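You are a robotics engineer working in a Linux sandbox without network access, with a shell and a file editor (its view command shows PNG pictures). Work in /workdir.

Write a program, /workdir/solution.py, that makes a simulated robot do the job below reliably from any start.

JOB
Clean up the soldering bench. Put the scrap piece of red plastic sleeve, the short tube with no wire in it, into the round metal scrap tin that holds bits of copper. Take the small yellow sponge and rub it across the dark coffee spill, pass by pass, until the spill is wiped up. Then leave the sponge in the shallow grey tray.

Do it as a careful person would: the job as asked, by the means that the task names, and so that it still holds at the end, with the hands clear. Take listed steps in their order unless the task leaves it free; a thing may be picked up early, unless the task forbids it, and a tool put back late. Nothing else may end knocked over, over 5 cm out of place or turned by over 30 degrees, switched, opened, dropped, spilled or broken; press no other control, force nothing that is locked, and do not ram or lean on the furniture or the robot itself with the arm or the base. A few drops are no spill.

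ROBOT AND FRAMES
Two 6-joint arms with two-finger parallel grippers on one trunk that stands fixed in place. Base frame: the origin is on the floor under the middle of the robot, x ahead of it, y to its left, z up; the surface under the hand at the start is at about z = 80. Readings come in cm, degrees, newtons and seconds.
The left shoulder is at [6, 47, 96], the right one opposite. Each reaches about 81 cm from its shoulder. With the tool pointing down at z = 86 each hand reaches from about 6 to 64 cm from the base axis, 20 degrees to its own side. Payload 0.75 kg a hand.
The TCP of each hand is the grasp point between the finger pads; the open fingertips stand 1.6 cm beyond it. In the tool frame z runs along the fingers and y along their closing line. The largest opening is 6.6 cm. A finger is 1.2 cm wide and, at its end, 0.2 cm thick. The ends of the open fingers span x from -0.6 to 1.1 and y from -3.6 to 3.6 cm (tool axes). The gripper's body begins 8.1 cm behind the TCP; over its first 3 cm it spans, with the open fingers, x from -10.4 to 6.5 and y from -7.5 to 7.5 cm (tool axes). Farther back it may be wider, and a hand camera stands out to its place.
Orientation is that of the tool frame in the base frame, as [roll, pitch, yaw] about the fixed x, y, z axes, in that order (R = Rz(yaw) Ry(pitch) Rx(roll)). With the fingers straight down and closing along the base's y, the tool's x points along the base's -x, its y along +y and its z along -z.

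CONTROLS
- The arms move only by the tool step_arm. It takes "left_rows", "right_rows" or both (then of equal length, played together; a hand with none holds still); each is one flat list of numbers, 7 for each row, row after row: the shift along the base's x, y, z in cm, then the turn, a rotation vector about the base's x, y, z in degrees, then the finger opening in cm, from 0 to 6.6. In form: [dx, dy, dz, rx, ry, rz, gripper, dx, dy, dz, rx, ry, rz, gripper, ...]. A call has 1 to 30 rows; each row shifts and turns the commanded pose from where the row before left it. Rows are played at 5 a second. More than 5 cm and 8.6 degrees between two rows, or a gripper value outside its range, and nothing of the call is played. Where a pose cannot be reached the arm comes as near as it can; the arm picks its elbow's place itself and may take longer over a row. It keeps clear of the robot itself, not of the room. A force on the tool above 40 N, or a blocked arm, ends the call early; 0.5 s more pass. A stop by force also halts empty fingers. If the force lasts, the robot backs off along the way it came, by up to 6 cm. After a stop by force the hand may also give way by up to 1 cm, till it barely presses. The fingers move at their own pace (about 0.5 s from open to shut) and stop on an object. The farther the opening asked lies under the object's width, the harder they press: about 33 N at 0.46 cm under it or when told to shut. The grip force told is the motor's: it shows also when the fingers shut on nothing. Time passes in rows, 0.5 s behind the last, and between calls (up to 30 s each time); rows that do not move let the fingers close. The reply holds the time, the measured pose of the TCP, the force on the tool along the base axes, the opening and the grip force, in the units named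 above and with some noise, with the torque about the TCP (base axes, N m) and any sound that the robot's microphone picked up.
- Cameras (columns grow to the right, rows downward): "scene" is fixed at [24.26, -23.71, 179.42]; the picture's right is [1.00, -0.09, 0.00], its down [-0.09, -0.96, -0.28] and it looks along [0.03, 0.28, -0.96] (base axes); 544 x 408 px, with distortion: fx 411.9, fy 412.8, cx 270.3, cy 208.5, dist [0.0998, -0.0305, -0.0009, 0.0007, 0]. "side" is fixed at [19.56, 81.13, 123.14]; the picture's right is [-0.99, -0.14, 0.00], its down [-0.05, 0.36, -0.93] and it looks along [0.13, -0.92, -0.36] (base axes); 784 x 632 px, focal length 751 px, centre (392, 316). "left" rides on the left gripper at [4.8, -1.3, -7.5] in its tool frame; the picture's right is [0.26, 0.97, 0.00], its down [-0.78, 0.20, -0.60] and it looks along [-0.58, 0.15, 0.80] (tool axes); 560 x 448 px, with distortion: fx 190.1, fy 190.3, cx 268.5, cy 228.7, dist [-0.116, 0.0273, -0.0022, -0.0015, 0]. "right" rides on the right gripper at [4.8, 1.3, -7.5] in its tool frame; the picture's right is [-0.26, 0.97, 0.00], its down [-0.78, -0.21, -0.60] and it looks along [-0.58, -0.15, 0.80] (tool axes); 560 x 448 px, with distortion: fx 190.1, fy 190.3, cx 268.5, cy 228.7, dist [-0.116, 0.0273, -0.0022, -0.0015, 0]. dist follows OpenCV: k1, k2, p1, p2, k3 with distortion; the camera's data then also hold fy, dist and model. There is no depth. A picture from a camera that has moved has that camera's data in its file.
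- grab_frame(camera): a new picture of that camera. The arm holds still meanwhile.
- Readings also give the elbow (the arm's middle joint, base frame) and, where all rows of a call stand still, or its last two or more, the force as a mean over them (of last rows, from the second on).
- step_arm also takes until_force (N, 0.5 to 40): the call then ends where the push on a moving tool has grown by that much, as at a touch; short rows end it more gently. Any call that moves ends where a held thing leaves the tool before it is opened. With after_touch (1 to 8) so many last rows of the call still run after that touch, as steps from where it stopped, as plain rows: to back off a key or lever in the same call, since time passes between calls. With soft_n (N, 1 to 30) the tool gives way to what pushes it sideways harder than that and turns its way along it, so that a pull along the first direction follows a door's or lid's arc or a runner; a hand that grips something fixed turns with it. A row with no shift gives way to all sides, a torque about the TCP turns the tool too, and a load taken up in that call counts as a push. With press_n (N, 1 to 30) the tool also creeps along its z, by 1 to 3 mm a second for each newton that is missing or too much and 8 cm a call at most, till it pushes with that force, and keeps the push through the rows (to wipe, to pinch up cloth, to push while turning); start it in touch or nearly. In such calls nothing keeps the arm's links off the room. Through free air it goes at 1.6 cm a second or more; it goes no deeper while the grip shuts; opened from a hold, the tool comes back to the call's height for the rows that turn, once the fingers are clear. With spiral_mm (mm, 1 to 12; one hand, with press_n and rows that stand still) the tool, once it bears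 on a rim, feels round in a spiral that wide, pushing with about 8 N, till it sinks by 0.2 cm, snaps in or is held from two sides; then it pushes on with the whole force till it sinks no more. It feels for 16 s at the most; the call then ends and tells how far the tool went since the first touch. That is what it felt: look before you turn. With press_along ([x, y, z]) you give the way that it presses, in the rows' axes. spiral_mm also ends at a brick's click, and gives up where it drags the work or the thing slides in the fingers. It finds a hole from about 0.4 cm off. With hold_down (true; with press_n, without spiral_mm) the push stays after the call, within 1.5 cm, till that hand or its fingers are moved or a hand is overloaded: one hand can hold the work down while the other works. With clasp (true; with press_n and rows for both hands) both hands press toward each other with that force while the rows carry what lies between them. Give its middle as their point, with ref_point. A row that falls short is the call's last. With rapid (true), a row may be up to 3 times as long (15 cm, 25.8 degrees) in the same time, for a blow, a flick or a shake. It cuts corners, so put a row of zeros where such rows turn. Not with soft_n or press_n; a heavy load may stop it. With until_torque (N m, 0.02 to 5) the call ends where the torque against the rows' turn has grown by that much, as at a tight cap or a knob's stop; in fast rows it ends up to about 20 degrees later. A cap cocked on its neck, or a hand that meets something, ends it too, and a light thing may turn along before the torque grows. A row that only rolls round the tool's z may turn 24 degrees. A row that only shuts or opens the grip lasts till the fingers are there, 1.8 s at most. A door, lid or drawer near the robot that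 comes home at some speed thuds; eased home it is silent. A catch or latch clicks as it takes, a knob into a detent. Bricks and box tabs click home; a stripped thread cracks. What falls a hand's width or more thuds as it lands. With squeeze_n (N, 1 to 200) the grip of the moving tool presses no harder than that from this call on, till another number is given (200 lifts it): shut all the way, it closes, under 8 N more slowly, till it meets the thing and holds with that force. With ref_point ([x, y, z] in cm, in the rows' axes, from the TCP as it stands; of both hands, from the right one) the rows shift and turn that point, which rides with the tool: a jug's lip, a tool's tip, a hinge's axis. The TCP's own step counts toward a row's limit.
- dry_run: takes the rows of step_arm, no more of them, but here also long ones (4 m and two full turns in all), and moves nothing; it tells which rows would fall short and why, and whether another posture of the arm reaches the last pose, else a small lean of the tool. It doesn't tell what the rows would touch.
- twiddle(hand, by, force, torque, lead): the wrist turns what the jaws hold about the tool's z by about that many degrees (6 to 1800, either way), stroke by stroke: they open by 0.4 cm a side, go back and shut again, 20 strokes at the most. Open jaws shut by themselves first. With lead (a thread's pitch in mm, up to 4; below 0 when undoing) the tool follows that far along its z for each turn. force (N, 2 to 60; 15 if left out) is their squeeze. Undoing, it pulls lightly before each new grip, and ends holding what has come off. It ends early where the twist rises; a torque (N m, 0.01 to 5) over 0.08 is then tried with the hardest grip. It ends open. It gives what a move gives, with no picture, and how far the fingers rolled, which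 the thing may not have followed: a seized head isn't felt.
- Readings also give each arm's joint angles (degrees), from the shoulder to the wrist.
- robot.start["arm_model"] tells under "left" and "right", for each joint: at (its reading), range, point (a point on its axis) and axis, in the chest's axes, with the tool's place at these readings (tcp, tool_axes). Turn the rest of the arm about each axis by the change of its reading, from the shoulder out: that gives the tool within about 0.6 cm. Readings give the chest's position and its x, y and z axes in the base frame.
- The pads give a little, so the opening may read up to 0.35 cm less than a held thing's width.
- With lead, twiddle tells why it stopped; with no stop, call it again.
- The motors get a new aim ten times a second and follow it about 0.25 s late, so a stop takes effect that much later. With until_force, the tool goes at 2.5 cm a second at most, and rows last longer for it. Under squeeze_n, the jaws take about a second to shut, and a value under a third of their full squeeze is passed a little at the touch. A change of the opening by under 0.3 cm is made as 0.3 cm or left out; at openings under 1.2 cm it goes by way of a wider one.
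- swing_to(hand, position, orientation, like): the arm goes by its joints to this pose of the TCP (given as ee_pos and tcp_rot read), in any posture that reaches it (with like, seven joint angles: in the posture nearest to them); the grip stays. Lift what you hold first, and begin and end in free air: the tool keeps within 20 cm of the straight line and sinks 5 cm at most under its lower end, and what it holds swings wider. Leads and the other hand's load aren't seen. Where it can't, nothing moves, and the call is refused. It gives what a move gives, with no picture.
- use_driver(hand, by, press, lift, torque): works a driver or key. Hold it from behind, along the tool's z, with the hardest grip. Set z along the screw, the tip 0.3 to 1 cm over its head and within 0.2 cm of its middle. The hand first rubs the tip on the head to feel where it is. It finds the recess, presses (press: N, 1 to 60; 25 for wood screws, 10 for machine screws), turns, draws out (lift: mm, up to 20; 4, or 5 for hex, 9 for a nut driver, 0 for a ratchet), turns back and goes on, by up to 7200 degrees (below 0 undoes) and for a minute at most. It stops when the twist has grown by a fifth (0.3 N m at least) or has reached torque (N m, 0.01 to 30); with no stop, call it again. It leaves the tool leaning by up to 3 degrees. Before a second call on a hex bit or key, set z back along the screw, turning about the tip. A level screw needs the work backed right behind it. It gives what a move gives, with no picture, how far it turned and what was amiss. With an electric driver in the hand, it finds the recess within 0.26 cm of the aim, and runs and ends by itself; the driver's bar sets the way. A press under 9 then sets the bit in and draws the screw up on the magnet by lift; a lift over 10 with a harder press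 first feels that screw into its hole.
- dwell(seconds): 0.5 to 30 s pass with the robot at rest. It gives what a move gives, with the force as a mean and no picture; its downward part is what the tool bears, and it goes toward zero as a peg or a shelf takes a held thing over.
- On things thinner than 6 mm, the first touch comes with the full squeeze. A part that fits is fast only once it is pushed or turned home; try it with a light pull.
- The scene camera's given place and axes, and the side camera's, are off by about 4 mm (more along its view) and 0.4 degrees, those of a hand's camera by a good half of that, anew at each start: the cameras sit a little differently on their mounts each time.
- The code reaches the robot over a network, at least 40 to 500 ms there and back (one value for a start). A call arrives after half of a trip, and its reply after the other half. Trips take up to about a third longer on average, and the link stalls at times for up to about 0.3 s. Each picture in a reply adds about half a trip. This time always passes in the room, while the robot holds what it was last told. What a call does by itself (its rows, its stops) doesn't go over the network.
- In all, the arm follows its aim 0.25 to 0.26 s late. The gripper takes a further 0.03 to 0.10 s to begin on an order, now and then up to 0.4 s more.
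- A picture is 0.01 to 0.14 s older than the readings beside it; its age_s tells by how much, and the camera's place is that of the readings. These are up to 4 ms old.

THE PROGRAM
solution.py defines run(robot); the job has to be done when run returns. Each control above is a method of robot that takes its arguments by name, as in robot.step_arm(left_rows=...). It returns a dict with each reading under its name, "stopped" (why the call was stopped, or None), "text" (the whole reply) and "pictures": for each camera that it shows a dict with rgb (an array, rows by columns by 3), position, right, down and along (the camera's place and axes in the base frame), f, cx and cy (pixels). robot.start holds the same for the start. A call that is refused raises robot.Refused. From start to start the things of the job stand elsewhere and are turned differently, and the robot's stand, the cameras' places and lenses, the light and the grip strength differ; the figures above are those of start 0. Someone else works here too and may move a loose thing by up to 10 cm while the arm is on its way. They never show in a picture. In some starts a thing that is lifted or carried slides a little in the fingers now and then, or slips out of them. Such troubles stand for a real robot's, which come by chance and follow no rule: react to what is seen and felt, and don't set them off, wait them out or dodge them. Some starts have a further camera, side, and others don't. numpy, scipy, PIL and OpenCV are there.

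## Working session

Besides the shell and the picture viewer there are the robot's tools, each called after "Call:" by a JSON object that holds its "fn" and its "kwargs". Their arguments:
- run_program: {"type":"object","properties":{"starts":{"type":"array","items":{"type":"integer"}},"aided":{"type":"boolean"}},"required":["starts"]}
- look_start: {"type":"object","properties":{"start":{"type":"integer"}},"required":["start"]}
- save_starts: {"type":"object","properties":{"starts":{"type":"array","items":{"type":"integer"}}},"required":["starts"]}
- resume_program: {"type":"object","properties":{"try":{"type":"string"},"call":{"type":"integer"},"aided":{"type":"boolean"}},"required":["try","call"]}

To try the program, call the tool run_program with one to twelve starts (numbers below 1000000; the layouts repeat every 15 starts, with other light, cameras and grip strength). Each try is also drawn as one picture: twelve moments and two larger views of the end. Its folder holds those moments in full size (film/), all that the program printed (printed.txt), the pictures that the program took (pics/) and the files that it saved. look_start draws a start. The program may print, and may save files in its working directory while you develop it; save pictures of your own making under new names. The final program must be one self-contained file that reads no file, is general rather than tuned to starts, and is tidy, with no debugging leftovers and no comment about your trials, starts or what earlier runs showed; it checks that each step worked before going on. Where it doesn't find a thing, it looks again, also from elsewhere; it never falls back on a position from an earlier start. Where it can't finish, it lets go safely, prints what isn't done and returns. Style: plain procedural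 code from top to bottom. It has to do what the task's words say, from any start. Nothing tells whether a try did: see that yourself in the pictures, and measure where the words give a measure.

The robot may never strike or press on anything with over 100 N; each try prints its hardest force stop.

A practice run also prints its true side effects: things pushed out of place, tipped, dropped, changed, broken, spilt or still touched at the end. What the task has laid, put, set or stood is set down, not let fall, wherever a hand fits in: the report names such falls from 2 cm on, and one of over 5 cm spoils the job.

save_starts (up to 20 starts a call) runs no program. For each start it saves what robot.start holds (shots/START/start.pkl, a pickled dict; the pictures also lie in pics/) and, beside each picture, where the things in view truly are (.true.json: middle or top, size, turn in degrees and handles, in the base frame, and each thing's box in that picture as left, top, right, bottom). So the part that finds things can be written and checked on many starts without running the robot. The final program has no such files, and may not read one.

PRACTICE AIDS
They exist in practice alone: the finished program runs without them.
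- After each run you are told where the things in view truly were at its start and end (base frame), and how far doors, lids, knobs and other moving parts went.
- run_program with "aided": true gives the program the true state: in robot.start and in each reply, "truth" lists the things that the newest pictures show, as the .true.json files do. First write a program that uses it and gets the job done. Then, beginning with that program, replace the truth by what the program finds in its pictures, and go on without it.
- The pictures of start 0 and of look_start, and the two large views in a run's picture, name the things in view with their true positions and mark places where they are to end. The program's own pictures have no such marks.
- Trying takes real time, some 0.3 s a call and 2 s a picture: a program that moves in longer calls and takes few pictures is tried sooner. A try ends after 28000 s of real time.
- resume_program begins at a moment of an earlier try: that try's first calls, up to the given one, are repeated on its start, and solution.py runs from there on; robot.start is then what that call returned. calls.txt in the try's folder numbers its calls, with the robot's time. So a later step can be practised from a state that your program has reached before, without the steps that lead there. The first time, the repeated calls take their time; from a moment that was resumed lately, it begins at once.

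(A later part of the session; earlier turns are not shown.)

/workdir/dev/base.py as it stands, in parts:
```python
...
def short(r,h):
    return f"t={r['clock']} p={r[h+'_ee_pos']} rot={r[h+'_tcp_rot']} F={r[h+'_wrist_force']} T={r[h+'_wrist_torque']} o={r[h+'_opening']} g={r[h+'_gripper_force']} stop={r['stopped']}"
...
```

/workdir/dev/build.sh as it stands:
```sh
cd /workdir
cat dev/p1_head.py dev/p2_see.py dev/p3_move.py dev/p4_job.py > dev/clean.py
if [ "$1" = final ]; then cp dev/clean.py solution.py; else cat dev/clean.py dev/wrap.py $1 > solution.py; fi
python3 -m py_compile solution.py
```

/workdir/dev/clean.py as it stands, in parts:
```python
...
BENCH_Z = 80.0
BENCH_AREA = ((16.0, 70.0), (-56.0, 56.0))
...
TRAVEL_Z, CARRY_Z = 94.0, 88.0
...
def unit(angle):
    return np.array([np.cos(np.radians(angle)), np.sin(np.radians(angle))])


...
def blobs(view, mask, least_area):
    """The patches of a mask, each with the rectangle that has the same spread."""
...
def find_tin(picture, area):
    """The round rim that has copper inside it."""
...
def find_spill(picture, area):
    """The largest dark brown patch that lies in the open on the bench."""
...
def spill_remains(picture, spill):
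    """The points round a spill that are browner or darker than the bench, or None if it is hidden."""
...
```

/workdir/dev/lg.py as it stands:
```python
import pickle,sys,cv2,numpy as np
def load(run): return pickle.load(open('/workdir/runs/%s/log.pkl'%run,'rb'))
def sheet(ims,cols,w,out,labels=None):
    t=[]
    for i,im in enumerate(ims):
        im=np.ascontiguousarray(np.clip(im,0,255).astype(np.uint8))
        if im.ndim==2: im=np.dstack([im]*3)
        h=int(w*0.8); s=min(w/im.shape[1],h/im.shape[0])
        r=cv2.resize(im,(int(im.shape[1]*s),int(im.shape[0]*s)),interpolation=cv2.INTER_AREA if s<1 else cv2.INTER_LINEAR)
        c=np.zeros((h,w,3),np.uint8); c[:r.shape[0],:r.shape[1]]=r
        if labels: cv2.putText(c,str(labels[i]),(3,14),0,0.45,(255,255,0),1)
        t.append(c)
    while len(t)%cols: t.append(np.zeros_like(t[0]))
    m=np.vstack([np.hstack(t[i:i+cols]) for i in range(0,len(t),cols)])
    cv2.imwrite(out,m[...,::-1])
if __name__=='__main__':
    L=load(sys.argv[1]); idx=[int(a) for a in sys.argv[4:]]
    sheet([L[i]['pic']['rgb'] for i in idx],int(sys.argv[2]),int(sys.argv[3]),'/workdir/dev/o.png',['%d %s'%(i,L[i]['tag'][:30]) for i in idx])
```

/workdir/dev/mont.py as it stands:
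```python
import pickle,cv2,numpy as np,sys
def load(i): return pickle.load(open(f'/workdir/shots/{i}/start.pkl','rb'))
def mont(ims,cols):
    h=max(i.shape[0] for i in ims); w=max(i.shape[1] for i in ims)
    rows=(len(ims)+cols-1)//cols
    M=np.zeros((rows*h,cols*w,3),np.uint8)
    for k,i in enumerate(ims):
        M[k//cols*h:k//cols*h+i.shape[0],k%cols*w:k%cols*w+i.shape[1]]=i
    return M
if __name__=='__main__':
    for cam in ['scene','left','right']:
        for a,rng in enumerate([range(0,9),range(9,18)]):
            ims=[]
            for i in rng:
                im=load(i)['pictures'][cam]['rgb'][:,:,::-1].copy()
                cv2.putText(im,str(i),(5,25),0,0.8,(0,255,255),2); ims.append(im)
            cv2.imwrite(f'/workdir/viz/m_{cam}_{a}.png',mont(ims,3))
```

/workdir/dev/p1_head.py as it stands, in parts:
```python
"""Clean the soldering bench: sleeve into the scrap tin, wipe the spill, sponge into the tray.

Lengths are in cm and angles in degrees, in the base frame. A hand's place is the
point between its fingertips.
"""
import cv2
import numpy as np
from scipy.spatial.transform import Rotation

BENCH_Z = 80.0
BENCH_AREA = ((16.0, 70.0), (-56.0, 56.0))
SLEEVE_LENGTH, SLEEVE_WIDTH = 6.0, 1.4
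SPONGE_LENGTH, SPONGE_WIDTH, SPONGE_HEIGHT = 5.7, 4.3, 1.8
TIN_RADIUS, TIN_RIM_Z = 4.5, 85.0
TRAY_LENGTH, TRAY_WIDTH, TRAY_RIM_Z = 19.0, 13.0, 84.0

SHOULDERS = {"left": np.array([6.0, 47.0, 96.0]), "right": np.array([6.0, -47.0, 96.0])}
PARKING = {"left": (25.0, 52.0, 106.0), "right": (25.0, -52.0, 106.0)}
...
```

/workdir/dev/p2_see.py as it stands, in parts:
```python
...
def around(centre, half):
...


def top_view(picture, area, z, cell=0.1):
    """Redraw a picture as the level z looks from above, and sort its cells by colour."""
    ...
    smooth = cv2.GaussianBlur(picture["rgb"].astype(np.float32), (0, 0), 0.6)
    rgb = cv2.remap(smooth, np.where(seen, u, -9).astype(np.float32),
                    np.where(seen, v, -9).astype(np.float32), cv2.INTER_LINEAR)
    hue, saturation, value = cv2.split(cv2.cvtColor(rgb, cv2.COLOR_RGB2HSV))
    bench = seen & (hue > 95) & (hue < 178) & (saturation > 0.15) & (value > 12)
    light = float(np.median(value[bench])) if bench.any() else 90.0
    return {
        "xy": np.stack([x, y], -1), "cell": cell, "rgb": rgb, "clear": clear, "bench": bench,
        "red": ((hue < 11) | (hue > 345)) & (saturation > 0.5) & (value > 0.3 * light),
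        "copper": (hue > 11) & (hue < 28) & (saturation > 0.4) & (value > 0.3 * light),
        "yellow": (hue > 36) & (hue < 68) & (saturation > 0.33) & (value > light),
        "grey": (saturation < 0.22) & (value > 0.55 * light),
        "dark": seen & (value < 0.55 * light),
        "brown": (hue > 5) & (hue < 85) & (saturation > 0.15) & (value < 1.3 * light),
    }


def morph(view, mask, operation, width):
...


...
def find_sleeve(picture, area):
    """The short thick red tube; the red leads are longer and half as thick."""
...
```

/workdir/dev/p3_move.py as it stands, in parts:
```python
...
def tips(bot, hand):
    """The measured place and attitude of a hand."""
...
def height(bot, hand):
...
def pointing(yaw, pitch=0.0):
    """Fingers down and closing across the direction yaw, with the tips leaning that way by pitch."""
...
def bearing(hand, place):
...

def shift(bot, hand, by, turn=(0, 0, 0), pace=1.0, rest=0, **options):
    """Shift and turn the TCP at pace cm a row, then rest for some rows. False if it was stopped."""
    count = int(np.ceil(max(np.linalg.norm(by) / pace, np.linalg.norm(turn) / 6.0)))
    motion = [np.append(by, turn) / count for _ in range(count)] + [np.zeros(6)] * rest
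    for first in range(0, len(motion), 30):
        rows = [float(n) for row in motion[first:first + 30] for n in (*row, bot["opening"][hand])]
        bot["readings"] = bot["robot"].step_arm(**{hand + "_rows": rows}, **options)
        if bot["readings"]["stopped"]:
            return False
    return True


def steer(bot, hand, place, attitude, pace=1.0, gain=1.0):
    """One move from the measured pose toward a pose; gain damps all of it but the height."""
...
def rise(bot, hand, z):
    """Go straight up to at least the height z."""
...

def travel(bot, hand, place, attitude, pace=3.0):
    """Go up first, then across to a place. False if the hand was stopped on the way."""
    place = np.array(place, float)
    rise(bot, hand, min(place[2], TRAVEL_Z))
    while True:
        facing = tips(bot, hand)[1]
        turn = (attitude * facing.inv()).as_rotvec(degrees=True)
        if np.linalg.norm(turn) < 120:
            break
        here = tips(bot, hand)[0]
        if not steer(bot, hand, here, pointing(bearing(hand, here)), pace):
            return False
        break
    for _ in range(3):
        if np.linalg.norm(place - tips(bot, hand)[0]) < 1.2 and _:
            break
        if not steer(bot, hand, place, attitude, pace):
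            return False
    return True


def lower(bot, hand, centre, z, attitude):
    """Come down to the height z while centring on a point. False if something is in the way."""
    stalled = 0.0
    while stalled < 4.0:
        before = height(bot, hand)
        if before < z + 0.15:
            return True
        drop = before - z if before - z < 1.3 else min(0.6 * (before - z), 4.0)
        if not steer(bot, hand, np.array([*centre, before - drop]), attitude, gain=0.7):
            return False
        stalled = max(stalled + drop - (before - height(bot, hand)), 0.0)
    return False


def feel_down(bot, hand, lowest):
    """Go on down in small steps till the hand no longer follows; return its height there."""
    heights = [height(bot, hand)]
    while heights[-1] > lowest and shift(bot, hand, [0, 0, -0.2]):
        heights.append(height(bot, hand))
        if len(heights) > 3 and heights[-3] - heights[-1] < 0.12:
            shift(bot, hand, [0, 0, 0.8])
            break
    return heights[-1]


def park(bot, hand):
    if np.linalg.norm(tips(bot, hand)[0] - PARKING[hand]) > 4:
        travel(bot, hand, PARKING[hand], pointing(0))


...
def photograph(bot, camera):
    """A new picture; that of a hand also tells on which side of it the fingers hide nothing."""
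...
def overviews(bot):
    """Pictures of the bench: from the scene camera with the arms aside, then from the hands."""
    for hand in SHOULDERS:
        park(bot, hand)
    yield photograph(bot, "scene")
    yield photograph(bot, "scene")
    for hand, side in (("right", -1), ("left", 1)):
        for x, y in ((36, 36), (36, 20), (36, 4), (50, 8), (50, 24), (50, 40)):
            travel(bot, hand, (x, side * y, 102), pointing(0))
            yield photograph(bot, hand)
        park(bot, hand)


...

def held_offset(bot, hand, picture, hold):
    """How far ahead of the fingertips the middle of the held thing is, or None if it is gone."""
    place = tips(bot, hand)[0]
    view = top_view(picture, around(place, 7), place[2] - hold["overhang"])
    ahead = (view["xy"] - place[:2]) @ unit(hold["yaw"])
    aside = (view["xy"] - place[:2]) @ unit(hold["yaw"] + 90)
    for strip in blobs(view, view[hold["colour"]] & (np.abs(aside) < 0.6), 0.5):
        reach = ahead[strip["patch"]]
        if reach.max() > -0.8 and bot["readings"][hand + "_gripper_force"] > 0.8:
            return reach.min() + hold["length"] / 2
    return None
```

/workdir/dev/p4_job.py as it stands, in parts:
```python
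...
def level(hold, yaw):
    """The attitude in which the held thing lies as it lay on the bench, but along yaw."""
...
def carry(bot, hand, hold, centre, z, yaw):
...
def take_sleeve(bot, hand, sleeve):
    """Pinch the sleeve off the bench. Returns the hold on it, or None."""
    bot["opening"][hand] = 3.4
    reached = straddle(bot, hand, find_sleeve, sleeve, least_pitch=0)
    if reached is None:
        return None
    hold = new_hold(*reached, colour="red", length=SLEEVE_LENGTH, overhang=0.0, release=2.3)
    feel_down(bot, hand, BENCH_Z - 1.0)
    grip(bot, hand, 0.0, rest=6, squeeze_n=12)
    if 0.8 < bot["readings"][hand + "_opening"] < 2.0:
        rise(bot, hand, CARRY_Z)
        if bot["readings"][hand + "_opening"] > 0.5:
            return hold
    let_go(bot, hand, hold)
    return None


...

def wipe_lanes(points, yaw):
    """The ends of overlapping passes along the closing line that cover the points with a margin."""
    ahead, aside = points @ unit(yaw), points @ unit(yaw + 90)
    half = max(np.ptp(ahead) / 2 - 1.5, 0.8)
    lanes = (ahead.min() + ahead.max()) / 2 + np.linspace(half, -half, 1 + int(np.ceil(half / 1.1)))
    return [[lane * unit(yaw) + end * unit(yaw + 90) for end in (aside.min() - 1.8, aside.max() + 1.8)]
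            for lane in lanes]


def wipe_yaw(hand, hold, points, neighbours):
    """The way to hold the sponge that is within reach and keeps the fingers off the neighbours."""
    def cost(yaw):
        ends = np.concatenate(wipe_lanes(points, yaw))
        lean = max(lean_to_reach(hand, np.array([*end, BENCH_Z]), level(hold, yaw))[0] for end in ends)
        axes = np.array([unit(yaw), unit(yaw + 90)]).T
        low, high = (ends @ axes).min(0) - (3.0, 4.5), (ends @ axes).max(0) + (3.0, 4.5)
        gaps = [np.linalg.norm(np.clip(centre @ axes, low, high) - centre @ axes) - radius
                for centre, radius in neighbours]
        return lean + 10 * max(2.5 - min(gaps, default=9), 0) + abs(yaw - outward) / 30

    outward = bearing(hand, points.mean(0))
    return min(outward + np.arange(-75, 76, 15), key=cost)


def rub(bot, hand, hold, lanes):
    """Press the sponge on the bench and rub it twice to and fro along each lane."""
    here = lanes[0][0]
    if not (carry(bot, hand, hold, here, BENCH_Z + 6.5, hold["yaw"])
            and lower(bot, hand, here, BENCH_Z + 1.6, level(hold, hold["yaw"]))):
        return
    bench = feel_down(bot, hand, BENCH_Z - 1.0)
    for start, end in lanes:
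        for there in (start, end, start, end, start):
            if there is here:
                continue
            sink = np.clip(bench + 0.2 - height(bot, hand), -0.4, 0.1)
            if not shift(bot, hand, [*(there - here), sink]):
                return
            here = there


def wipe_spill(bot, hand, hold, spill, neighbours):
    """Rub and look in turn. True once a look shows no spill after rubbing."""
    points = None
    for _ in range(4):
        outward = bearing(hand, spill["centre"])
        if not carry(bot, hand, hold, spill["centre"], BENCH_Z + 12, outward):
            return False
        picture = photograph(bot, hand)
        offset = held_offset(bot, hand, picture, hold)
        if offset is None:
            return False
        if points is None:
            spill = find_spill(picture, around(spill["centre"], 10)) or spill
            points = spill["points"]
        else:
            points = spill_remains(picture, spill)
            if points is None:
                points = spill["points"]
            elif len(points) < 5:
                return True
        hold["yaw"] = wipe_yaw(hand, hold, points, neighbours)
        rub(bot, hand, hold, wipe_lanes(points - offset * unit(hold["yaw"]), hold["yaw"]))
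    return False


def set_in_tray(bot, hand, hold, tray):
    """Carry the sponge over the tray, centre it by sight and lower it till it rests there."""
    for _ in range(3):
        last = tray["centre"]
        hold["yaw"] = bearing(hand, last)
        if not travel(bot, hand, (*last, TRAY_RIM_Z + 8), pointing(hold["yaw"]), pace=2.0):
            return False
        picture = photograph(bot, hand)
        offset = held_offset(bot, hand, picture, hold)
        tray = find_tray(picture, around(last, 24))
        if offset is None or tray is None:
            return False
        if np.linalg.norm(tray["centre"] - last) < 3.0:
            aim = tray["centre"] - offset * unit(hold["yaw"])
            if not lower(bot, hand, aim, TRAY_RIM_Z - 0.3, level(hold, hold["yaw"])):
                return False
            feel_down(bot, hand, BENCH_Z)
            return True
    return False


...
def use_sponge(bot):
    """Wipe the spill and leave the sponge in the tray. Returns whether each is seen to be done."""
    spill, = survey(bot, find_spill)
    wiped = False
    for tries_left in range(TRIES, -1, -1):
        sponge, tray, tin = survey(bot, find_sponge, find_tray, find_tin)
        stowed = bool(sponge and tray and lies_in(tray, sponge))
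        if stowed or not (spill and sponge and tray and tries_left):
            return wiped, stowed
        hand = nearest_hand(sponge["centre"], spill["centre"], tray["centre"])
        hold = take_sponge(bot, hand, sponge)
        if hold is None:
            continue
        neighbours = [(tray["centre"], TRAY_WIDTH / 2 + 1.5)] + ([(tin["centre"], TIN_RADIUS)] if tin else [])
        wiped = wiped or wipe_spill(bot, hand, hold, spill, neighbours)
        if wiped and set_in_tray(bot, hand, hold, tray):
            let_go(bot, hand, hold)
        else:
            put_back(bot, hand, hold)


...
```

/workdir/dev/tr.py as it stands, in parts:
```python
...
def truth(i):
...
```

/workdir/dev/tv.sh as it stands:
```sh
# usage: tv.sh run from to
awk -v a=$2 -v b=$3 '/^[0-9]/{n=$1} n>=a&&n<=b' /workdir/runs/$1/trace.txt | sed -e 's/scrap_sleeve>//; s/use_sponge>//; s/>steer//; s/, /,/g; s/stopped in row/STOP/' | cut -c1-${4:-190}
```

```bash
cd /workdir; grep PIC runs/009_start11/trace.txt | tr '\n' ';' | cut -c1-1200; echo; python3 - <<'EOF'
import sys; sys.path.insert(0,'dev')
from lg import *
L=load('009_start11')
idx=[i for i,e in enumerate(L) if e['cam']=='left' and ('wipe' in e['tag'] or e['tag'].endswith('take_sponge'))]
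print(idx)
idx=idx[5:23]
sheet([L[i]['pic']['rgb'][90:290,170:420] for i in idx],6,210,'dev/o.png',['%d %s'%(i,L[i]['tag'][:12]) for i in idx])
EOF
```

```text
3 PIC 0 scene;4 PIC 1 scene;6 PIC 2 right;10 PIC 3 right;15 PIC 4 right;30 PIC 5 right;34 PIC 6 right;51 PIC 7 scene;52 PIC 8 scene;53 PIC 9 scene;55 PIC 10 left;60 PIC 11 left;65 PIC 12 left;89 PIC 13 left;93 PIC 14 left;127 PIC 15 left;160 PIC 16 left;191 PIC 17 left;240 PIC 18 scene;242 PIC 19 left;247 PIC 20 left;251 PIC 21 left;270 PIC 22 left;274 PIC 23 left;306 PIC 24 left;339 PIC 25 left;370 PIC 26 left;422 PIC 27 scene;424 PIC 28 left;429 PIC 29 left;433 PIC 30 left;457 PIC 31 left;460 PIC 32 left;481 PIC 33 left;500 PIC 34 left;519 PIC 35 left;557 PIC 36 scene;559 PIC 37 left;564 PIC 38 left;567 PIC 39 left;587 PIC 40 left;591 PIC 41 left;621 PIC 42 left;641 PIC 43 left;661 PIC 44 left;697 PIC 45 scene;699 PIC 46 left;704 PIC 47 left;708 PIC 48 left;731 PIC 49 left;735 PIC 50 left;769 PIC 51 left;802 PIC 52 left;832 PIC 53 left;880 PIC 54 scene;882 PIC 55 left;887 PIC 56 left;891 PIC 57 left;913 PIC 58 left;916 PIC 59 left;938 PIC 60 left;958 PIC 61 left;977 PIC 62 left;1015 PIC 63 scene;

[13, 14, 15, 16, 17, 22, 23, 24, 25, 26, 31, 32, 33, 34, 35, 40, 41, 42, 43, 44, 49, 50, 51, 52, 53, 58, 59, 60, 61, 62]
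```

View /workdir/dev/o.png

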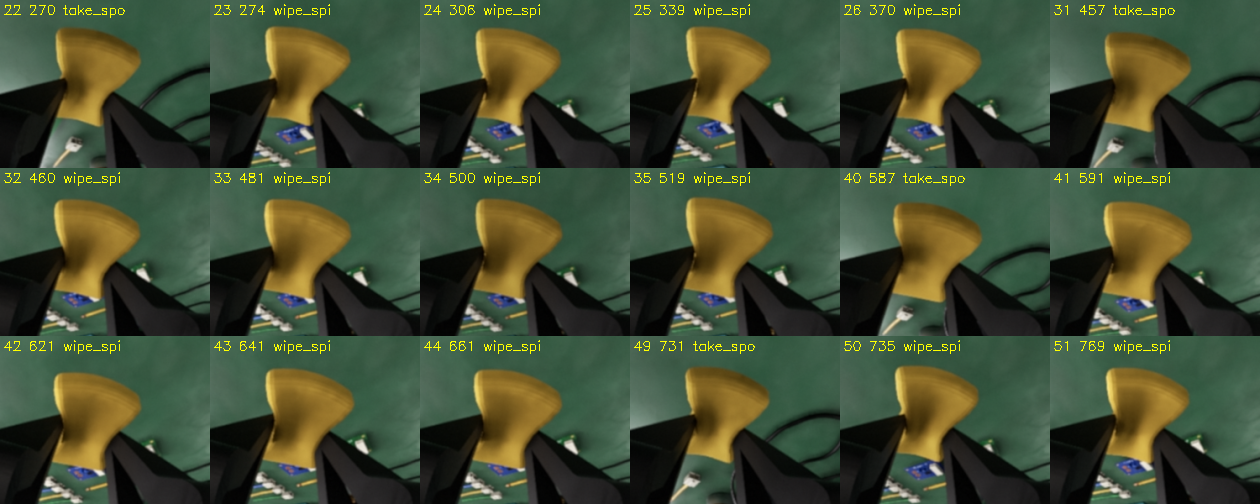

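```bash
cd /workdir; cat dev/p1_head.py dev/p2_see.py dev/p3_move.py dev/p4_job.py > dev/clean.py; python3 - <<'EOF'
import sys; sys.path.insert(0,'dev')
from lg import *
from clean import *
L=load('009_start11')
ims=[];lab=[]
for i in (14,15,16,17,26,8,18,27):
    v=top_view(L[i]['pic'],around((38.5,9),10),80)
    ims.append(v['rgb'][::-1,::-1]); lab.append(i)
for i in (14,15,16,17,26,8,18,27):
    v=top_view(L[i]['pic'],around((38.5,9),10),80)
    logs=np.log(cv2.GaussianBlur(v['rgb'],(0,0),1.5)+2)
    t=logs[...,0]-logs[...,2]; t-=np.median(t[v['bench']])
    s=logs[...,1]; s=s-np.median(s[v['bench']])
    ims.append(np.dstack([128+t*800,128+s*300,128+0*t])[::-1,::-1]); lab.append(i)
sheet(ims,8,170,'dev/o.png',lab)
EOF
```

```text
(no output)
```

View /workdir/dev/o.png

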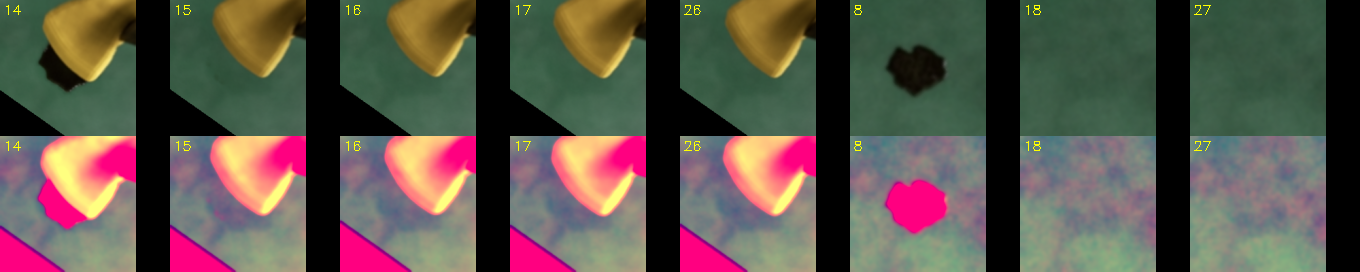

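```bash
cd /workdir; bash dev/tv.sh 009_start11 15 48 150 | grep -v truth | sed -e 's/\[[-0-9.]*,[-0-9.]*,[-0-9.]*\] F/F/'; cat runs/009_start11/printed.txt | tail -5 | cut -c1-200; python3 -c "
import json;t=json.load(open('/workdir/shots/11/pics/000_scene.true.json'))
t=t if isinstance(t,list) else t.get('things',t)
for a in t: print({k:v for k,v in a.items() if k!='box'})" | cut -c1-220
```

```text
15 PIC 4 right
     find_sleeve {'centre': [46.81,-2.11],'angle': 86.17,'length': 6.73,'width': 1.42,'free': 1.0}
16 t20 take_sleeve>straddle>lower r d [-0.0,-0.01,-1.31] tip [46.66,-2.27,81.78] F [-14.0,-13.6,2.8] o 3.39 g 0.1  
17 t21 take_sleeve>straddle>lower r d [0.11,0.12,-0.38] tip [46.68,-2.26,81.39] F [-18.2,-17.0,1.6] o 3.39 g 0.0  
18 t22 take_sleeve>feel_down r d [0.0,0.0,-0.2] tip [46.75,-2.19,81.4] F [-11.2,-10.8,3.4] o 3.39 g 0.1  
19 t23 take_sleeve>feel_down r d [0.0,0.0,-0.2] tip [46.73,-2.2,81.09] F [-12.2,-12.4,4.0] o 3.39 g 0.0  
20 t23 take_sleeve>feel_down r d [0.0,0.0,-0.2] tip [46.8,-2.16,80.9] F [-11.2,-11.1,3.8] o 3.39 g 0.1  
21 t24 take_sleeve>feel_down r d [0.0,0.0,-0.2] tip [46.73,-2.11,80.86] F [-7.1,-6.8,3.9] o 3.39 g 0.2  
22 t25 take_sleeve>feel_down r d [0.0,0.0,-0.2] tip [46.78,-2.08,80.78] F [-4.7,-4.3,5.1] o 3.39 g 0.2  
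23 t26 take_sleeve>feel_down r d [0.0,0.0,0.8] tip [46.71,-2.16,80.74] F [-6.3,-5.1,-1.1] o 3.39 g 0.1  
     feel_down 80.78432088877936
24 t29 take_sleeve>grip r d [0.0,0.0,0.0] tip [46.66,-2.21,80.63] F [-6.2,-6.0,-0.1] o 1.3 g 10.2  
25 t31 take_sleeve>rise r d [-0.04,-0.04,7.75] tip [46.51,-2.33,86.13] F [4.5,4.7,-7.2] o 1.3 g 10.1  
26 t32 take_sleeve>rise r d [0.06,0.04,2.25] tip [46.74,-2.17,88.44] F [3.5,3.5,-7.6] o 1.3 g 9.8  
27 t32 set_in_tin>carry>travel>rise r d [-0.02,-0.03,1.45] tip [46.86,-1.97,90.21] F [22.5,22.7,1.3] o 1.3 g 10.1  
28 t35 set_in_tin>carry>travel r d [-6.53,-20.86,-0.68] tip [40.73,-22.92,91.48] F [12.9,10.0,-1.6] o 1.3 g 10.2  
29 t36 set_in_tin>carry>travel r d [-0.09,-0.23,-1.98] tip [40.52,-23.19,90.33] F [6.8,6.3,2.8] o 1.3 g 10.1  
30 PIC 5 right
     held_offset -0.5482267121836295
     find_tin {'centre': [41.0,-24.1],'score': 0.7799999713897705,'red_area': 13.21}
31 t37 set_in_tin>lower r d [0.67,-0.41,-2.29] tip [41.22,-23.68,88.63] F [-0.9,0.3,5.6] o 1.3 g 9.7  
32 t38 set_in_tin>lower r d [0.18,-0.06,-1.27] tip [41.25,-23.79,87.23] F [-6.7,-2.4,2.5] o 1.3 g 9.7  
33 t39 set_in_tin>lower r d [0.14,0.0,-0.73] tip [41.48,-23.74,86.54] F [-0.4,-0.4,6.4] o 1.3 g 9.7  
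34 PIC 6 right
     held_offset -1.0537913519599664
     find_tin {'centre': [41.25,-24.19],'score': 0.5199999809265137,'red_area': 12.33}
35 t41 set_in_tin>lower r d [0.44,0.1,-2.25] tip [42.06,-23.66,84.16] F [0.9,2.9,6.3] o 1.3 g 9.9  
36 t42 set_in_tin>lower r d [0.05,0.06,-0.82] tip [42.17,-23.6,83.48] F [2.2,2.7,6.9] o 1.3 g 10.3  
37 t42 set_in_tin>lower r d [-0.03,0.01,-0.68] tip [42.13,-23.63,82.76] F [1.5,2.8,7.1] o 1.3 g 9.8  
38 t43 set_in_tin>feel_down r d [0.0,0.0,-0.2] tip [42.16,-23.62,82.55] F [1.5,2.5,6.3] o 1.3 g 10.4  
39 t44 set_in_tin>feel_down r d [0.0,0.0,-0.2] tip [42.19,-23.61,82.35] F [2.6,0.9,6.5] o 1.3 g 10.2  
40 t44 set_in_tin>feel_down r d [0.0,0.0,-0.2] tip [42.14,-23.63,82.13] F [2.0,1.5,6.6] o 1.3 g 10.7  
41 t45 set_in_tin>feel_down r d [0.0,0.0,-0.2] tip [42.16,-23.63,81.97] F [1.6,1.4,6.5] o 1.3 g 9.5  
42 t46 set_in_tin>feel_down r d [0.0,0.0,-0.2] tip [42.2,-23.61,81.8] F [1.9,1.6,7.2] o 1.3 g 9.9  
43 t47 set_in_tin>feel_down r d [0.0,0.0,-0.2] tip [42.25,-23.58,81.78] F [2.9,0.4,10.9] o 1.3 g 9.6  
44 t48 set_in_tin>feel_down r d [0.0,0.0,-0.2] tip [42.28,-23.56,81.76] F [2.7,0.8,11.7] o 1.3 g 10.4  
45 t48 set_in_tin>feel_down r d [0.0,0.0,0.8] tip [42.18,-23.62,81.72] F [0.7,0.0,0.2] o 1.3 g 10.0  
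     feel_down 81.75829113687767
     set_in_tin True
46 t50 let_go>grip r d [0.0,0.0,0.0] tip [41.91,-23.73,81.65] F [-3.9,-4.5,-0.4] o 2.29 g 0.1  
47 t52 let_go>rise r d [0.0,0.0,12.75] tip [41.89,-23.73,92.91] F [1.2,0.0,-9.6] o 2.29 g 0.2  
48 t53 let_go>rise r d [-0.01,-0.02,1.48] tip [41.93,-23.79,94.42] F [0.6,0.5,-9.7] o 2.29 g 0.2  
STOP 954 use_sponge>wipe_spill>rub stopped in row 4 (left hand): the held thing left the tool; the commanded pose is now the measured one
STOP 973 use_sponge>wipe_spill>rub stopped in row 4 (left hand): the held thing left the tool; the commanded pose is now the measured one
STOP 992 use_sponge>wipe_spill>rub stopped in row 6 (left hand): the held thing left the tool; the commanded pose is now the measured one
Not done: the spill is not wiped up
Not done: the sponge is not in the tray
{'name': 'insulating sleeve', 'centre': [46.7, -2.0, 80.7], 'size': [6.0, 1.3, 1.4], 'yaw': -94.0, 'tilt': 0, 'foot_top_z': [80.0, 81.4]}
{'name': 'scrap tin', 'centre': [41.2, -23.6, 82.5], 'size': [9.0, 8.8, 5.0], 'yaw': 167.0, 'tilt': 0, 'foot_top_z': [80.0, 85.0]}
{'name': 'tip sponge', 'centre': [57.0, 24.0, 80.9], 'corners': [[59.7, 21.6, 80.8], [58.5, 27.2, 81.0], [54.4, 26.3, 80.8], [55.5, 20.8, 81.0]], 'top_z': 81.8}
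{'name': 'cooling tray', 'centre': [38.0, 33.0, 83.0], 'size': [19.0, 13.0, 2.2], 'yaw': 0.0, 'tilt': 0, 'foot_top_z': [81.9, 84.1]}
{'name': 'copper cable lug', 'centre': [41.4, -22.4, 80.9], 'size': [4.5, 1.6, 1.0], 'yaw': 167.0, 'tilt': 0, 'foot_top_z': [80.4, 81.4]}
{'name': 'copper cable lug', 'centre': [40.9, -24.8, 80.9], 'size': [4.5, 1.6, 1.0], 'yaw': 167.0, 'tilt': 0, 'foot_top_z': [80.4, 81.4]}
{'name': 'unstripped lead', 'centre': [56.2, -20.0, 80.8], 'size': [15.0, 2.2, 1.6], 'yaw': -92.0, 'tilt': 0, 'foot_top_z': [80.0, 81.6]}
{'name': 'circuit board', 'centre': [57.1, -3.0, 80.7], 'size': [8.0, 5.5, 1.4], 'yaw': -90.0, 'tilt': 0, 'foot_top_z': [80.0, 81.4]}
{'name': 'unstripped lead', 'centre': [59.9, -20.2, 80.8], 'size': [15.0, 2.2, 1.6], 'yaw': -90.0, 'tilt': 0, 'foot_top_z': [80.0, 81.6]}
{'name': 'circuit board', 'centre': [56.9, 8.1, 80.7], 'size': [8.0, 5.5, 1.4], 'yaw': -89.0, 'tilt': 0, 'foot_top_z': [80.0, 81.4]}
{'name': 'sample bench second drawer', 'centre': [40.2, -13.3, 66.6], 'handles': [[27.2, -13.3, 70.1]], 'moves': 'slides', 'axis': [-1.0, 0.0, 0.0], 'now': 0.0, 'shut_open': [0.0, 32.0]}
{'name': 'unstripped lead', 'centre': [64.0, -20.1, 80.8], 'size': [15.0, 2.2, 1.6], 'yaw': -89.0, 'tilt': 0, 'foot_top_z': [80.0, 81.6]}
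{'name': 'stripped lead', 'centre': [64.5, -1.0, 80.8], 'size': [15.0, 2.2, 1.6], 'yaw': -87.0, 'tilt': 0, 'foot_top_z': [80.0, 81.6]}
{'name': 'unstripped lead', 'centre': [67.9, -20.1, 80.8], 'size': [15.0, 2.2, 1.6], 'yaw': -94.0, 'tilt': 0, 'foot_top_z': [80.0, 81.6]}
{'name': 'terminated lead', 'centre': [56.0, -40.1, 80.8], 'size': [15.0, 2.2, 1.6], 'yaw': -90.0, 'tilt': 0, 'foot_top_z': [80.0, 81.6]}
{'name': 'terminated lead', 'centre': [60.2, -40.0, 80.8], 'size': [15.0, 2.2, 1.6], 'yaw': -92.0, 'tilt': 0, 'foot_top_z': [80.0, 81.6]}
```

```bash
cd /workdir; cat > dev/t_room.py <<'EOF'
import sys,json; sys.path.insert(0,'/workdir/dev')
from clean import *
from mont import load
from multiprocessing import Pool
def one(i):
    t=json.load(open(f'/workdir/shots/{i}/pics/000_scene.true.json')); t=t if isinstance(t,list) else t['things']
    tin=find_tin(load(i)['pictures']['scene'],BENCH_AREA)
    out='%d red %s'%(i,tin and round(tin['red_area'],1))
    if i<15:
        sp=[a for a in t if 'sponge' in a['name']][0]; c=np.array(sp['centre'][:2])+(-18,-15)
        d=[]
        for a in t:
            if 'size' in a and a['foot_top_z'][1]>80 and 'sleeve' not in a['name'] and 'lug' not in a['name'] and a['size'][0]<60:
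                w=c-a['centre'][:2]; l=np.abs([w@unit(a['yaw']),w@unit(a['yaw']+90)])-np.array(a['size'][:2])/2
                d.append((round(float(np.linalg.norm(np.maximum(l,0))),1),a['name'],a['foot_top_z'][1]))
        out+=' spill %s %s\n'%(c,sorted(d)[:3])
    return out
with Pool(4) as p: print(' | '.join(p.map(one,range(60))))
EOF
nproc; python3 dev/t_room.py
```

```text
2
0 red 0.0 spill [34.  4.] [(15.1, 'circuit board', 81.4), (17.3, 'circuit board', 81.4), (17.5, 'cooling tray', 84.1)]
 | 1 red 0.0 spill [39.  4.] [(15.1, 'circuit board', 81.4), (17.3, 'circuit board', 81.4), (17.5, 'cooling tray', 84.1)]
 | 2 red 0.0 spill [39.  4.] [(15.1, 'circuit board', 81.4), (17.3, 'circuit board', 81.4), (17.5, 'cooling tray', 84.1)]
 | 3 red 0.0 spill [34. -1.] [(15.1, 'circuit board', 81.4), (17.3, 'circuit board', 81.4), (17.5, 'cooling tray', 84.1)]
 | 4 red 0.0 spill [34. -1.] [(15.1, 'circuit board', 81.4), (17.3, 'circuit board', 81.4), (17.5, 'cooling tray', 84.1)]
 | 5 red 0.0 spill [34.  4.] [(15.1, 'circuit board', 81.4), (17.3, 'circuit board', 81.4), (17.5, 'cooling tray', 84.1)]
 | 6 red 0.0 spill [34. -1.] [(15.1, 'circuit board', 81.4), (17.3, 'circuit board', 81.4), (17.5, 'cooling tray', 84.1)]
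 | 7 red 0.0 spill [39.  4.] [(15.1, 'circuit board', 81.4), (17.3, 'circuit board', 81.4), (17.5, 'cooling tray', 84.1)]
 | 8 red 0.0 spill [34.  4.] [(15.1, 'circuit board', 81.4), (17.3, 'circuit board', 81.4), (17.5, 'cooling tray', 84.1)]
 | 9 red 0.0 spill [34.  9.] [(15.1, 'circuit board', 81.4), (17.3, 'circuit board', 81.4), (17.5, 'cooling tray', 84.1)]
 | 10 red 0.0 spill [34.  4.] [(15.1, 'circuit board', 81.4), (17.3, 'circuit board', 81.4), (17.5, 'cooling tray', 84.1)]
 | 11 red 0.0 spill [39.  9.] [(15.1, 'circuit board', 81.4), (17.3, 'circuit board', 81.4), (17.5, 'cooling tray', 84.1)]
 | 12 red 0.0 spill [34.  4.] [(12.5, 'scrap tin', 85.0), (15.1, 'circuit board', 81.4), (17.3, 'circuit board', 81.4)]
 | 13 red 0.0 spill [34.  4.] [(12.5, 'scrap tin', 85.0), (15.1, 'circuit board', 81.4), (17.3, 'circuit board', 81.4)]
 | 14 red 0.0 spill [34.  4.] [(12.8, 'scrap tin', 85.0), (15.1, 'circuit board', 81.4), (17.3, 'circuit board', 81.4)]
 | 15 red 0.0 | 16 red 0.0 | 17 red 0.0 | 18 red 0.0 | 19 red 0.1 | 20 red 0.0 | 21 red 0.0 | 22 red 0.0 | 23 red 0.0 | 24 red 0.0 | 25 red 0.0 | 26 red 0.0 | 27 red 0.0 | 28 red 0.0 | 29 red 0.0 | 30 red 0.0 | 31 red 0.0 | 32 red 0.1 | 33 red 0.0 | 34 red 0.0 | 35 red 0.0 | 36 red 0.0 | 37 red 0.2 | 38 red 0.0 | 39 red 0.0 | 40 red 0.1 | 41 red 0.1 | 42 red 0.0 | 43 red 0.0 | 44 red 0.0 | 45 red 0.0 | 46 red 0.0 | 47 red 0.0 | 48 red 0.1 | 49 red 0.0 | 50 red 0.0 | 51 red 0.0 | 52 red 0.1 | 53 red 0.0 | 54 red 0.0 | 55 red 0.0 | 56 red 0.0 | 57 red 0.0 | 58 red 0.0 | 59 red 0.0
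```

```bash
cd /workdir; python3 - <<'EOF'
import re
s=open('dev/p3_move.py').read()
def rep(old,new):
    global s
    assert s.count(old)==1,old
    s=s.replace(old,new)
rep('''def shift(bot, hand, by, turn=(0, 0, 0), pace=1.0, rest=0, **options):
    """Shift and turn the TCP at pace cm a row, then rest for some rows. False if it was stopped."""''',
'''def gripping(bot, hand):
    return bot["readings"][hand + "_gripper_force"] > 0.8 and bot["readings"][hand + "_opening"] > 0.5


def shift(bot, hand, by, turn=(0, 0, 0), pace=1.0, rest=0, **options):
    """Shift and turn the TCP at pace cm a row, then rest for some rows.

    False if the hand is blocked or has lost its load. A stop for a lost load that the
    fingers still feel only cuts the move short.
    """''')
rep('''        if bot["readings"]["stopped"]:
            return False
    return True''','''        if bot["readings"]["stopped"]:
            return "left the tool" in bot["readings"]["stopped"] and gripping(bot, hand)
    return True''')
a=s.index('def travel('); b=s.index('def lower(')
s=s[:a]+'''def glide(bot, hand, place, attitude, pace):
    """Go straight to a place, correcting till the hand is near it. False if it was stopped."""
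    for _ in range(4):
        if not steer(bot, hand, place, attitude, pace):
            return False
        if np.linalg.norm(place - tips(bot, hand)[0]) < 1.3:
            break
    return True


def travel(bot, hand, place, attitude, pace=3.0):
    """Go up first, then across to a place; a wide turn goes by way of the wrist's middle."""
    rise(bot, hand, min(place[2], TRAVEL_Z))
    here, facing = tips(bot, hand)
    if (attitude * facing.inv()).magnitude() > np.radians(120):
        steer(bot, hand, here, pointing(bearing(hand, here)), pace)
    return glide(bot, hand, np.array(place, float), attitude, pace)


'''+s[b:]
a=s.index('def feel_down('); b=s.index('def park(')
s=s[:a]+'''def feel_down(bot, hand, lowest):
    """Go on down in small steps till the hand stalls against a rising force; return its height."""
    heights, pushes = [height(bot, hand)], []
    while heights[-1] > lowest and shift(bot, hand, [0, 0, -0.2]):
        heights.append(height(bot, hand))
        pushes.append(bot["readings"][hand + "_wrist_force"][2])
        borne = len(heights) > 3 and heights[-3] - heights[-1] < 0.17 and pushes[-1] > np.median(pushes[:-2]) + 3
        if borne or len(heights) > 5 and heights[-5] - heights[-1] < 0.17:
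            shift(bot, hand, [0, 0, 0.8])
            break
    return heights[-1]


'''+s[b:]
rep('''    yield photograph(bot, "scene")
    yield photograph(bot, "scene")
''','''    for _ in range(2):
        yield photograph(bot, "scene")
''')
a=s.index('def held_offset(')
s=s[:a]+'''def held_offset(bot, hand, picture, hold):
    """How far ahead of the fingertips the middle of the held thing is, or None if it is gone."""
    place, attitude = tips(bot, hand)
    to_hold = level(hold, 0) * attitude.inv()
    axes = {axis: to_hold.apply(picture[axis]) for axis in ("right", "down", "along")}
    view = top_view({**picture, **axes, "position": to_hold.apply(picture["position"] - place)},
                    around((0, 0), 7), -hold["overhang"])
    for strip in blobs(view, view[hold["colour"]] & (np.abs(view["xy"][..., 1]) < 0.6), 0.5):
        ahead = strip["points"][:, 0]
        if ahead.max() > -0.8 and gripping(bot, hand):
            return ahead.min() + hold["length"] / 2
    return None
'''
open('dev/p3_move.py','w').write(s)

s=open('dev/p4_job.py').read()
a=s.index('def wipe_lanes('); b=s.index('def wipe_yaw(')
s=s[:a]+'''def wipe_lanes(points, yaw):
    """The ends of overlapping passes along the closing line that cover the points with a margin."""
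    ahead, aside = points @ unit(yaw), points @ unit(yaw + 90)
    half = max(np.ptp(ahead) / 2 - 0.7, 1.0)
    lanes = (ahead.min() + ahead.max()) / 2 + np.linspace(half, -half, 1 + int(np.ceil(half / 1.1)))
    return [[lane * unit(yaw) + end * unit(yaw + 90) for end in (aside.min() - 2.5, aside.max() + 2.5)]
            for lane in lanes]


'''+s[b:]
a=s.index('def rub('); b=s.index('def set_in_tray(')
s=s[:a]+'''def rub(bot, hand, hold, lanes):
    """Press the sponge on the bench and rub it twice to and fro along each lane. True if all were rubbed."""
    attitude = level(hold, hold["yaw"])
    stops = [end for lane in lanes for end in 2 * lane + lane[:1]]
    if not (carry(bot, hand, hold, stops[0], BENCH_Z + 6.5, hold["yaw"])
            and lower(bot, hand, stops[0], BENCH_Z + 2.0, attitude)):
        return False
    bench = feel_down(bot, hand, BENCH_Z - 1.0)
    for stop in stops[1:]:
        for _ in range(5):
            z = np.clip(bench + 0.15, height(bot, hand) - 0.4, height(bot, hand) + 0.1)
            if not steer(bot, hand, np.array([*stop, z]), attitude):
                return False
            if not bot["readings"]["stopped"]:
                break
    return True


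def look_behind_sponge(bot, hand, centre):
    """A picture of a spot of the bench, with the held sponge tilted forward out of the view."""
    outward = bearing(hand, centre)
    travel(bot, hand, (*(centre + 4.5 * unit(outward)), BENCH_Z + 11), pointing(outward, 30), pace=2.0)
    return photograph(bot, hand)


def wipe_spill(bot, hand, hold, spill, neighbours):
    """Rub and look in turn. True once the bench looks clean and has had one more rub for the film."""
    picture = look_behind_sponge(bot, hand, spill["centre"])
    spill = find_spill(picture, around(spill["centre"], 10)) or spill
    points, rubs = spill["points"], 0
    for _ in range(6):
        offset = held_offset(bot, hand, picture, hold)
        if offset is None:
            return False
        hold["yaw"] = wipe_yaw(hand, hold, points, neighbours)
        rubs += rub(bot, hand, hold, wipe_lanes(points - offset * unit(hold["yaw"]), hold["yaw"]))
        picture = look_behind_sponge(bot, hand, spill["centre"])
        remains = spill_remains(picture, spill)
        if remains is not None and len(remains) < 5 and rubs > 1:
            return True
        points = spill["points"] if remains is None else np.vstack([spill["points"], remains])
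    return False


'''+s[b:]
rep('''        if stowed or not (spill and sponge and tray and tries_left):
            return wiped, stowed''','''        if (wiped and stowed) or not (spill and sponge and tray and tries_left):
            return wiped, stowed''')
rep('''    if 0.8 < bot["readings"][hand + "_opening"] < 2.0:
        rise(bot, hand, CARRY_Z)
        if bot["readings"][hand + "_opening"] > 0.5:
            return hold''','''    if 0.8 < bot["readings"][hand + "_opening"] < 2.0:
        rise(bot, hand, CARRY_Z)
        if gripping(bot, hand):
            return hold''')
open('dev/p4_job.py','w').write(s)
EOF
bash dev/build.sh; python3 - <<'EOF'
import sys; sys.path.insert(0,'/workdir/dev')
from lg import *
from clean import *
L=load('009_start11')
for i,h,hold in ((5,'right',dict(colour='red',length=6,overhang=0,tilt=pointing(0,16))),(6,'right',dict(colour='red',length=6,overhang=0,tilt=pointing(0,16))),(13,'left',dict(colour='yellow',length=5.7,overhang=.6,tilt=pointing(0,15))),(14,'left',dict(colour='yellow',length=5.7,overhang=.6,tilt=pointing(0,15)))):
    print(i,held_offset({'readings':L[i]['readings']},h,L[i]['pic'],hold))
sheet([L[i]['pic']['rgb'][60:300,130:430] for i in (5,6)],2,420,'/workdir/dev/o.png')
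EOF
```

```text
5 -0.5000000000000124
6 -1.1000000000000103
13 -0.8500000000000116
14 -0.8500000000000116
```

View /workdir/dev/o.png

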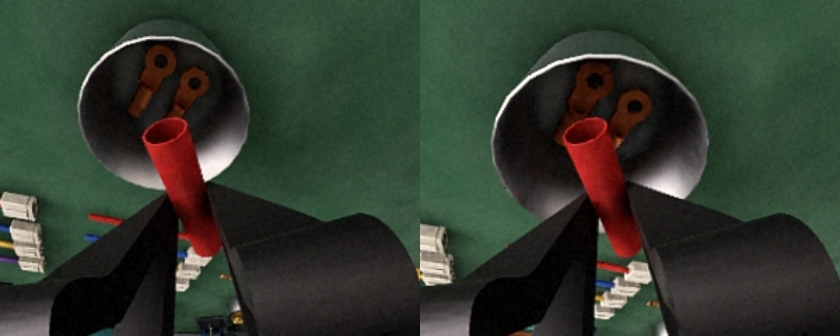

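```bash
cd /workdir; python3 - <<'EOF'
import sys; sys.path.insert(0,'/workdir/dev')
from lg import *
from clean import *
L=load('009_start11')
im=cv2.GaussianBlur(L[6]['pic']['rgb'].astype(np.float32),(0,0),0.6); h=cv2.cvtColor(im,cv2.COLOR_RGB2HSV)
for r in range(122,160,3): print(r,[tuple(int(x) for x in (h[r,c,0],h[r,c,1]*100,h[r,c,2])) for c in (240,244,248,252)])
EOF
cat dev/t_see.py
```

```text
122 [(12, 92, 25), (18, 90, 58), (17, 87, 61), (16, 92, 28)]
125 [(17, 79, 55), (18, 90, 58), (20, 94, 61), (19, 86, 60)]
128 [(17, 81, 69), (17, 91, 57), (16, 89, 60), (16, 87, 68)]
131 [(14, 92, 57), (16, 88, 57), (15, 87, 61), (17, 83, 66)]
134 [(10, 90, 44), (15, 93, 47), (16, 89, 54), (15, 87, 56)]
137 [(4, 99, 29), (12, 89, 34), (10, 85, 48), (12, 82, 41)]
140 [(7, 86, 53), (2, 97, 21), (4, 80, 51), (2, 41, 20)]
143 [(15, 88, 52), (13, 91, 60), (3, 92, 64), (2, 83, 63)]
146 [(11, 89, 69), (3, 80, 111), (1, 83, 129), (1, 87, 129)]
149 [(1, 83, 120), (0, 95, 92), (1, 88, 107), (0, 87, 115)]
152 [(1, 95, 82), (3, 93, 83), (1, 92, 87), (1, 86, 104)]
155 [(0, 96, 60), (2, 95, 64), (0, 93, 68), (2, 94, 80)]
158 [(0, 91, 53), (0, 93, 53), (359, 99, 55), (359, 95, 83)]
import sys,time; sys.path.insert(0,'dev')
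from mont import *; from tr import truth
exec(open('dev/p1_head.py').read()+open('dev/p2_see.py').read())
cam=sys.argv[1]
for i in range(int(sys.argv[2]),int(sys.argv[3])):
    s=load(i); T={t['name']:t for t in truth(i)}
    p=s['pictures'][cam]
    tr={'sleeve':T['insulating sleeve']['centre'][:2],'tin':T['scrap tin']['centre'][:2],'sponge':T['tip sponge']['centre'][:2],'tray':T['cooling tray']['centre'][:2],'spill':np.array(T['tip sponge']['centre'][:2])+[-18,-16]}
    out=f'{i:2d}'
    for k,f in dict(sleeve=find_sleeve,tin=find_tin,sponge=find_sponge,tray=find_tray,spill=find_spill).items():
        t0=time.time(); b=f(p,BENCH_AREA)
        if b is None: out+=f' |{k} --'; continue
        e=b['centre']-tr[k]
        out+=f' |{k} {e[0]:.1f},{e[1]:.1f}'+(' !!!' if np.hypot(*e)>3 else '')
        if 'score' in b: out+=' s%.2f'%b['score']
        else: out+=' %.1fx%.1f'%(b['length'],b['width'])
    print(out)
```

```bash
cd /workdir; sed -i 's/"red": ((hue < 11) | (hue > 345))/"red": ((hue < 9) | (hue > 345))/' dev/p2_see.py
python3 - <<'EOF'
s=open('/workdir/dev/p3_move.py').read()
s=s.replace('''    for strip in blobs(view, view[hold["colour"]] & (np.abs(view["xy"][..., 1]) < 0.6), 0.5):''','''    body = morph(view, view[hold["colour"]], cv2.MORPH_OPEN, 0.6)
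    for strip in blobs(view, body & (np.abs(view["xy"][..., 1]) < 0.6), 0.5):''')
open('/workdir/dev/p3_move.py','w').write(s)
EOF
bash dev/build.sh; python3 - <<'EOF'
import sys; sys.path.insert(0,'/workdir/dev')
from lg import *
from clean import *
from mont import load as ls
from tr import truth
L=load('009_start11')
for i,h,hold in ((5,'right',dict(colour='red',length=6,overhang=0,tilt=pointing(0,16))),(6,'right',dict(colour='red',length=6,overhang=0,tilt=pointing(0,16))),(13,'left',dict(colour='yellow',length=5.7,overhang=.6,tilt=pointing(0,15)))):
    print(i,held_offset({'readings':L[i]['readings']},h,L[i]['pic'],hold))
o=[]
for i in range(60):
    b=find_sleeve(ls(i)['pictures']['scene'],BENCH_AREA); T={t['name']:t for t in truth(i)}
    o.append('%d:'%i+('--' if b is None else '%.1f/%.1fx%.2f'%(np.linalg.norm(b['centre']-T['insulating sleeve']['centre'][:2]),b['length'],b['width'])))
print(' '.join(o))
EOF
```

```text
5 -0.5000000000000124
6 -0.5000000000000124
13 -0.8500000000000116
0:1.1/5.9x1.46 1:0.5/5.7x1.71 2:0.4/5.7x1.51 3:0.5/5.9x1.51 4:0.3/5.8x1.55 5:0.5/5.6x1.45 6:0.7/6.0x1.53 7:0.3/5.7x1.48 8:1.5/5.9x1.54 9:0.4/5.1x1.56 10:0.3/5.6x1.37 11:0.8/5.8x1.44 12:0.2/5.8x1.49 13:0.7/5.9x1.36 14:-- 15:1.1/5.9x1.50 16:1.1/4.7x1.43 17:0.5/5.8x1.54 18:0.0/5.6x1.49 19:0.5/5.8x1.53 20:1.2/5.9x1.42 21:1.3/5.9x1.48 22:0.3/5.8x1.48 23:0.8/5.6x1.59 24:0.1/5.8x1.45 25:1.5/5.9x1.39 26:0.6/5.7x1.40 27:1.1/5.9x1.43 28:0.3/5.6x1.46 29:0.4/5.8x1.61 30:0.1/6.0x1.56 31:0.7/5.8x1.50 32:0.5/6.0x1.58 33:0.3/5.9x1.44 34:0.3/5.8x1.51 35:1.2/5.8x1.41 36:2.1/5.9x1.58 37:0.9/5.9x1.58 38:0.2/5.7x1.60 39:1.8/4.7x1.48 40:0.9/5.9x1.40 41:0.8/5.9x1.51 42:0.6/5.8x1.59 43:0.1/6.1x1.57 44:0.7/6.1x1.40 45:0.4/5.5x1.60 46:0.2/6.1x1.46 47:0.8/5.8x1.53 48:1.0/5.9x1.50 49:0.7/5.8x1.39 50:0.2/5.9x1.54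 51:0.6/5.8x1.50 52:0.4/5.8x1.61 53:0.8/5.6x1.60 54:0.6/5.7x1.54 55:-- 56:0.9/5.8x1.45 57:0.5/5.7x1.42 58:0.4/5.8x1.31 59:0.5/5.9x1.45
```

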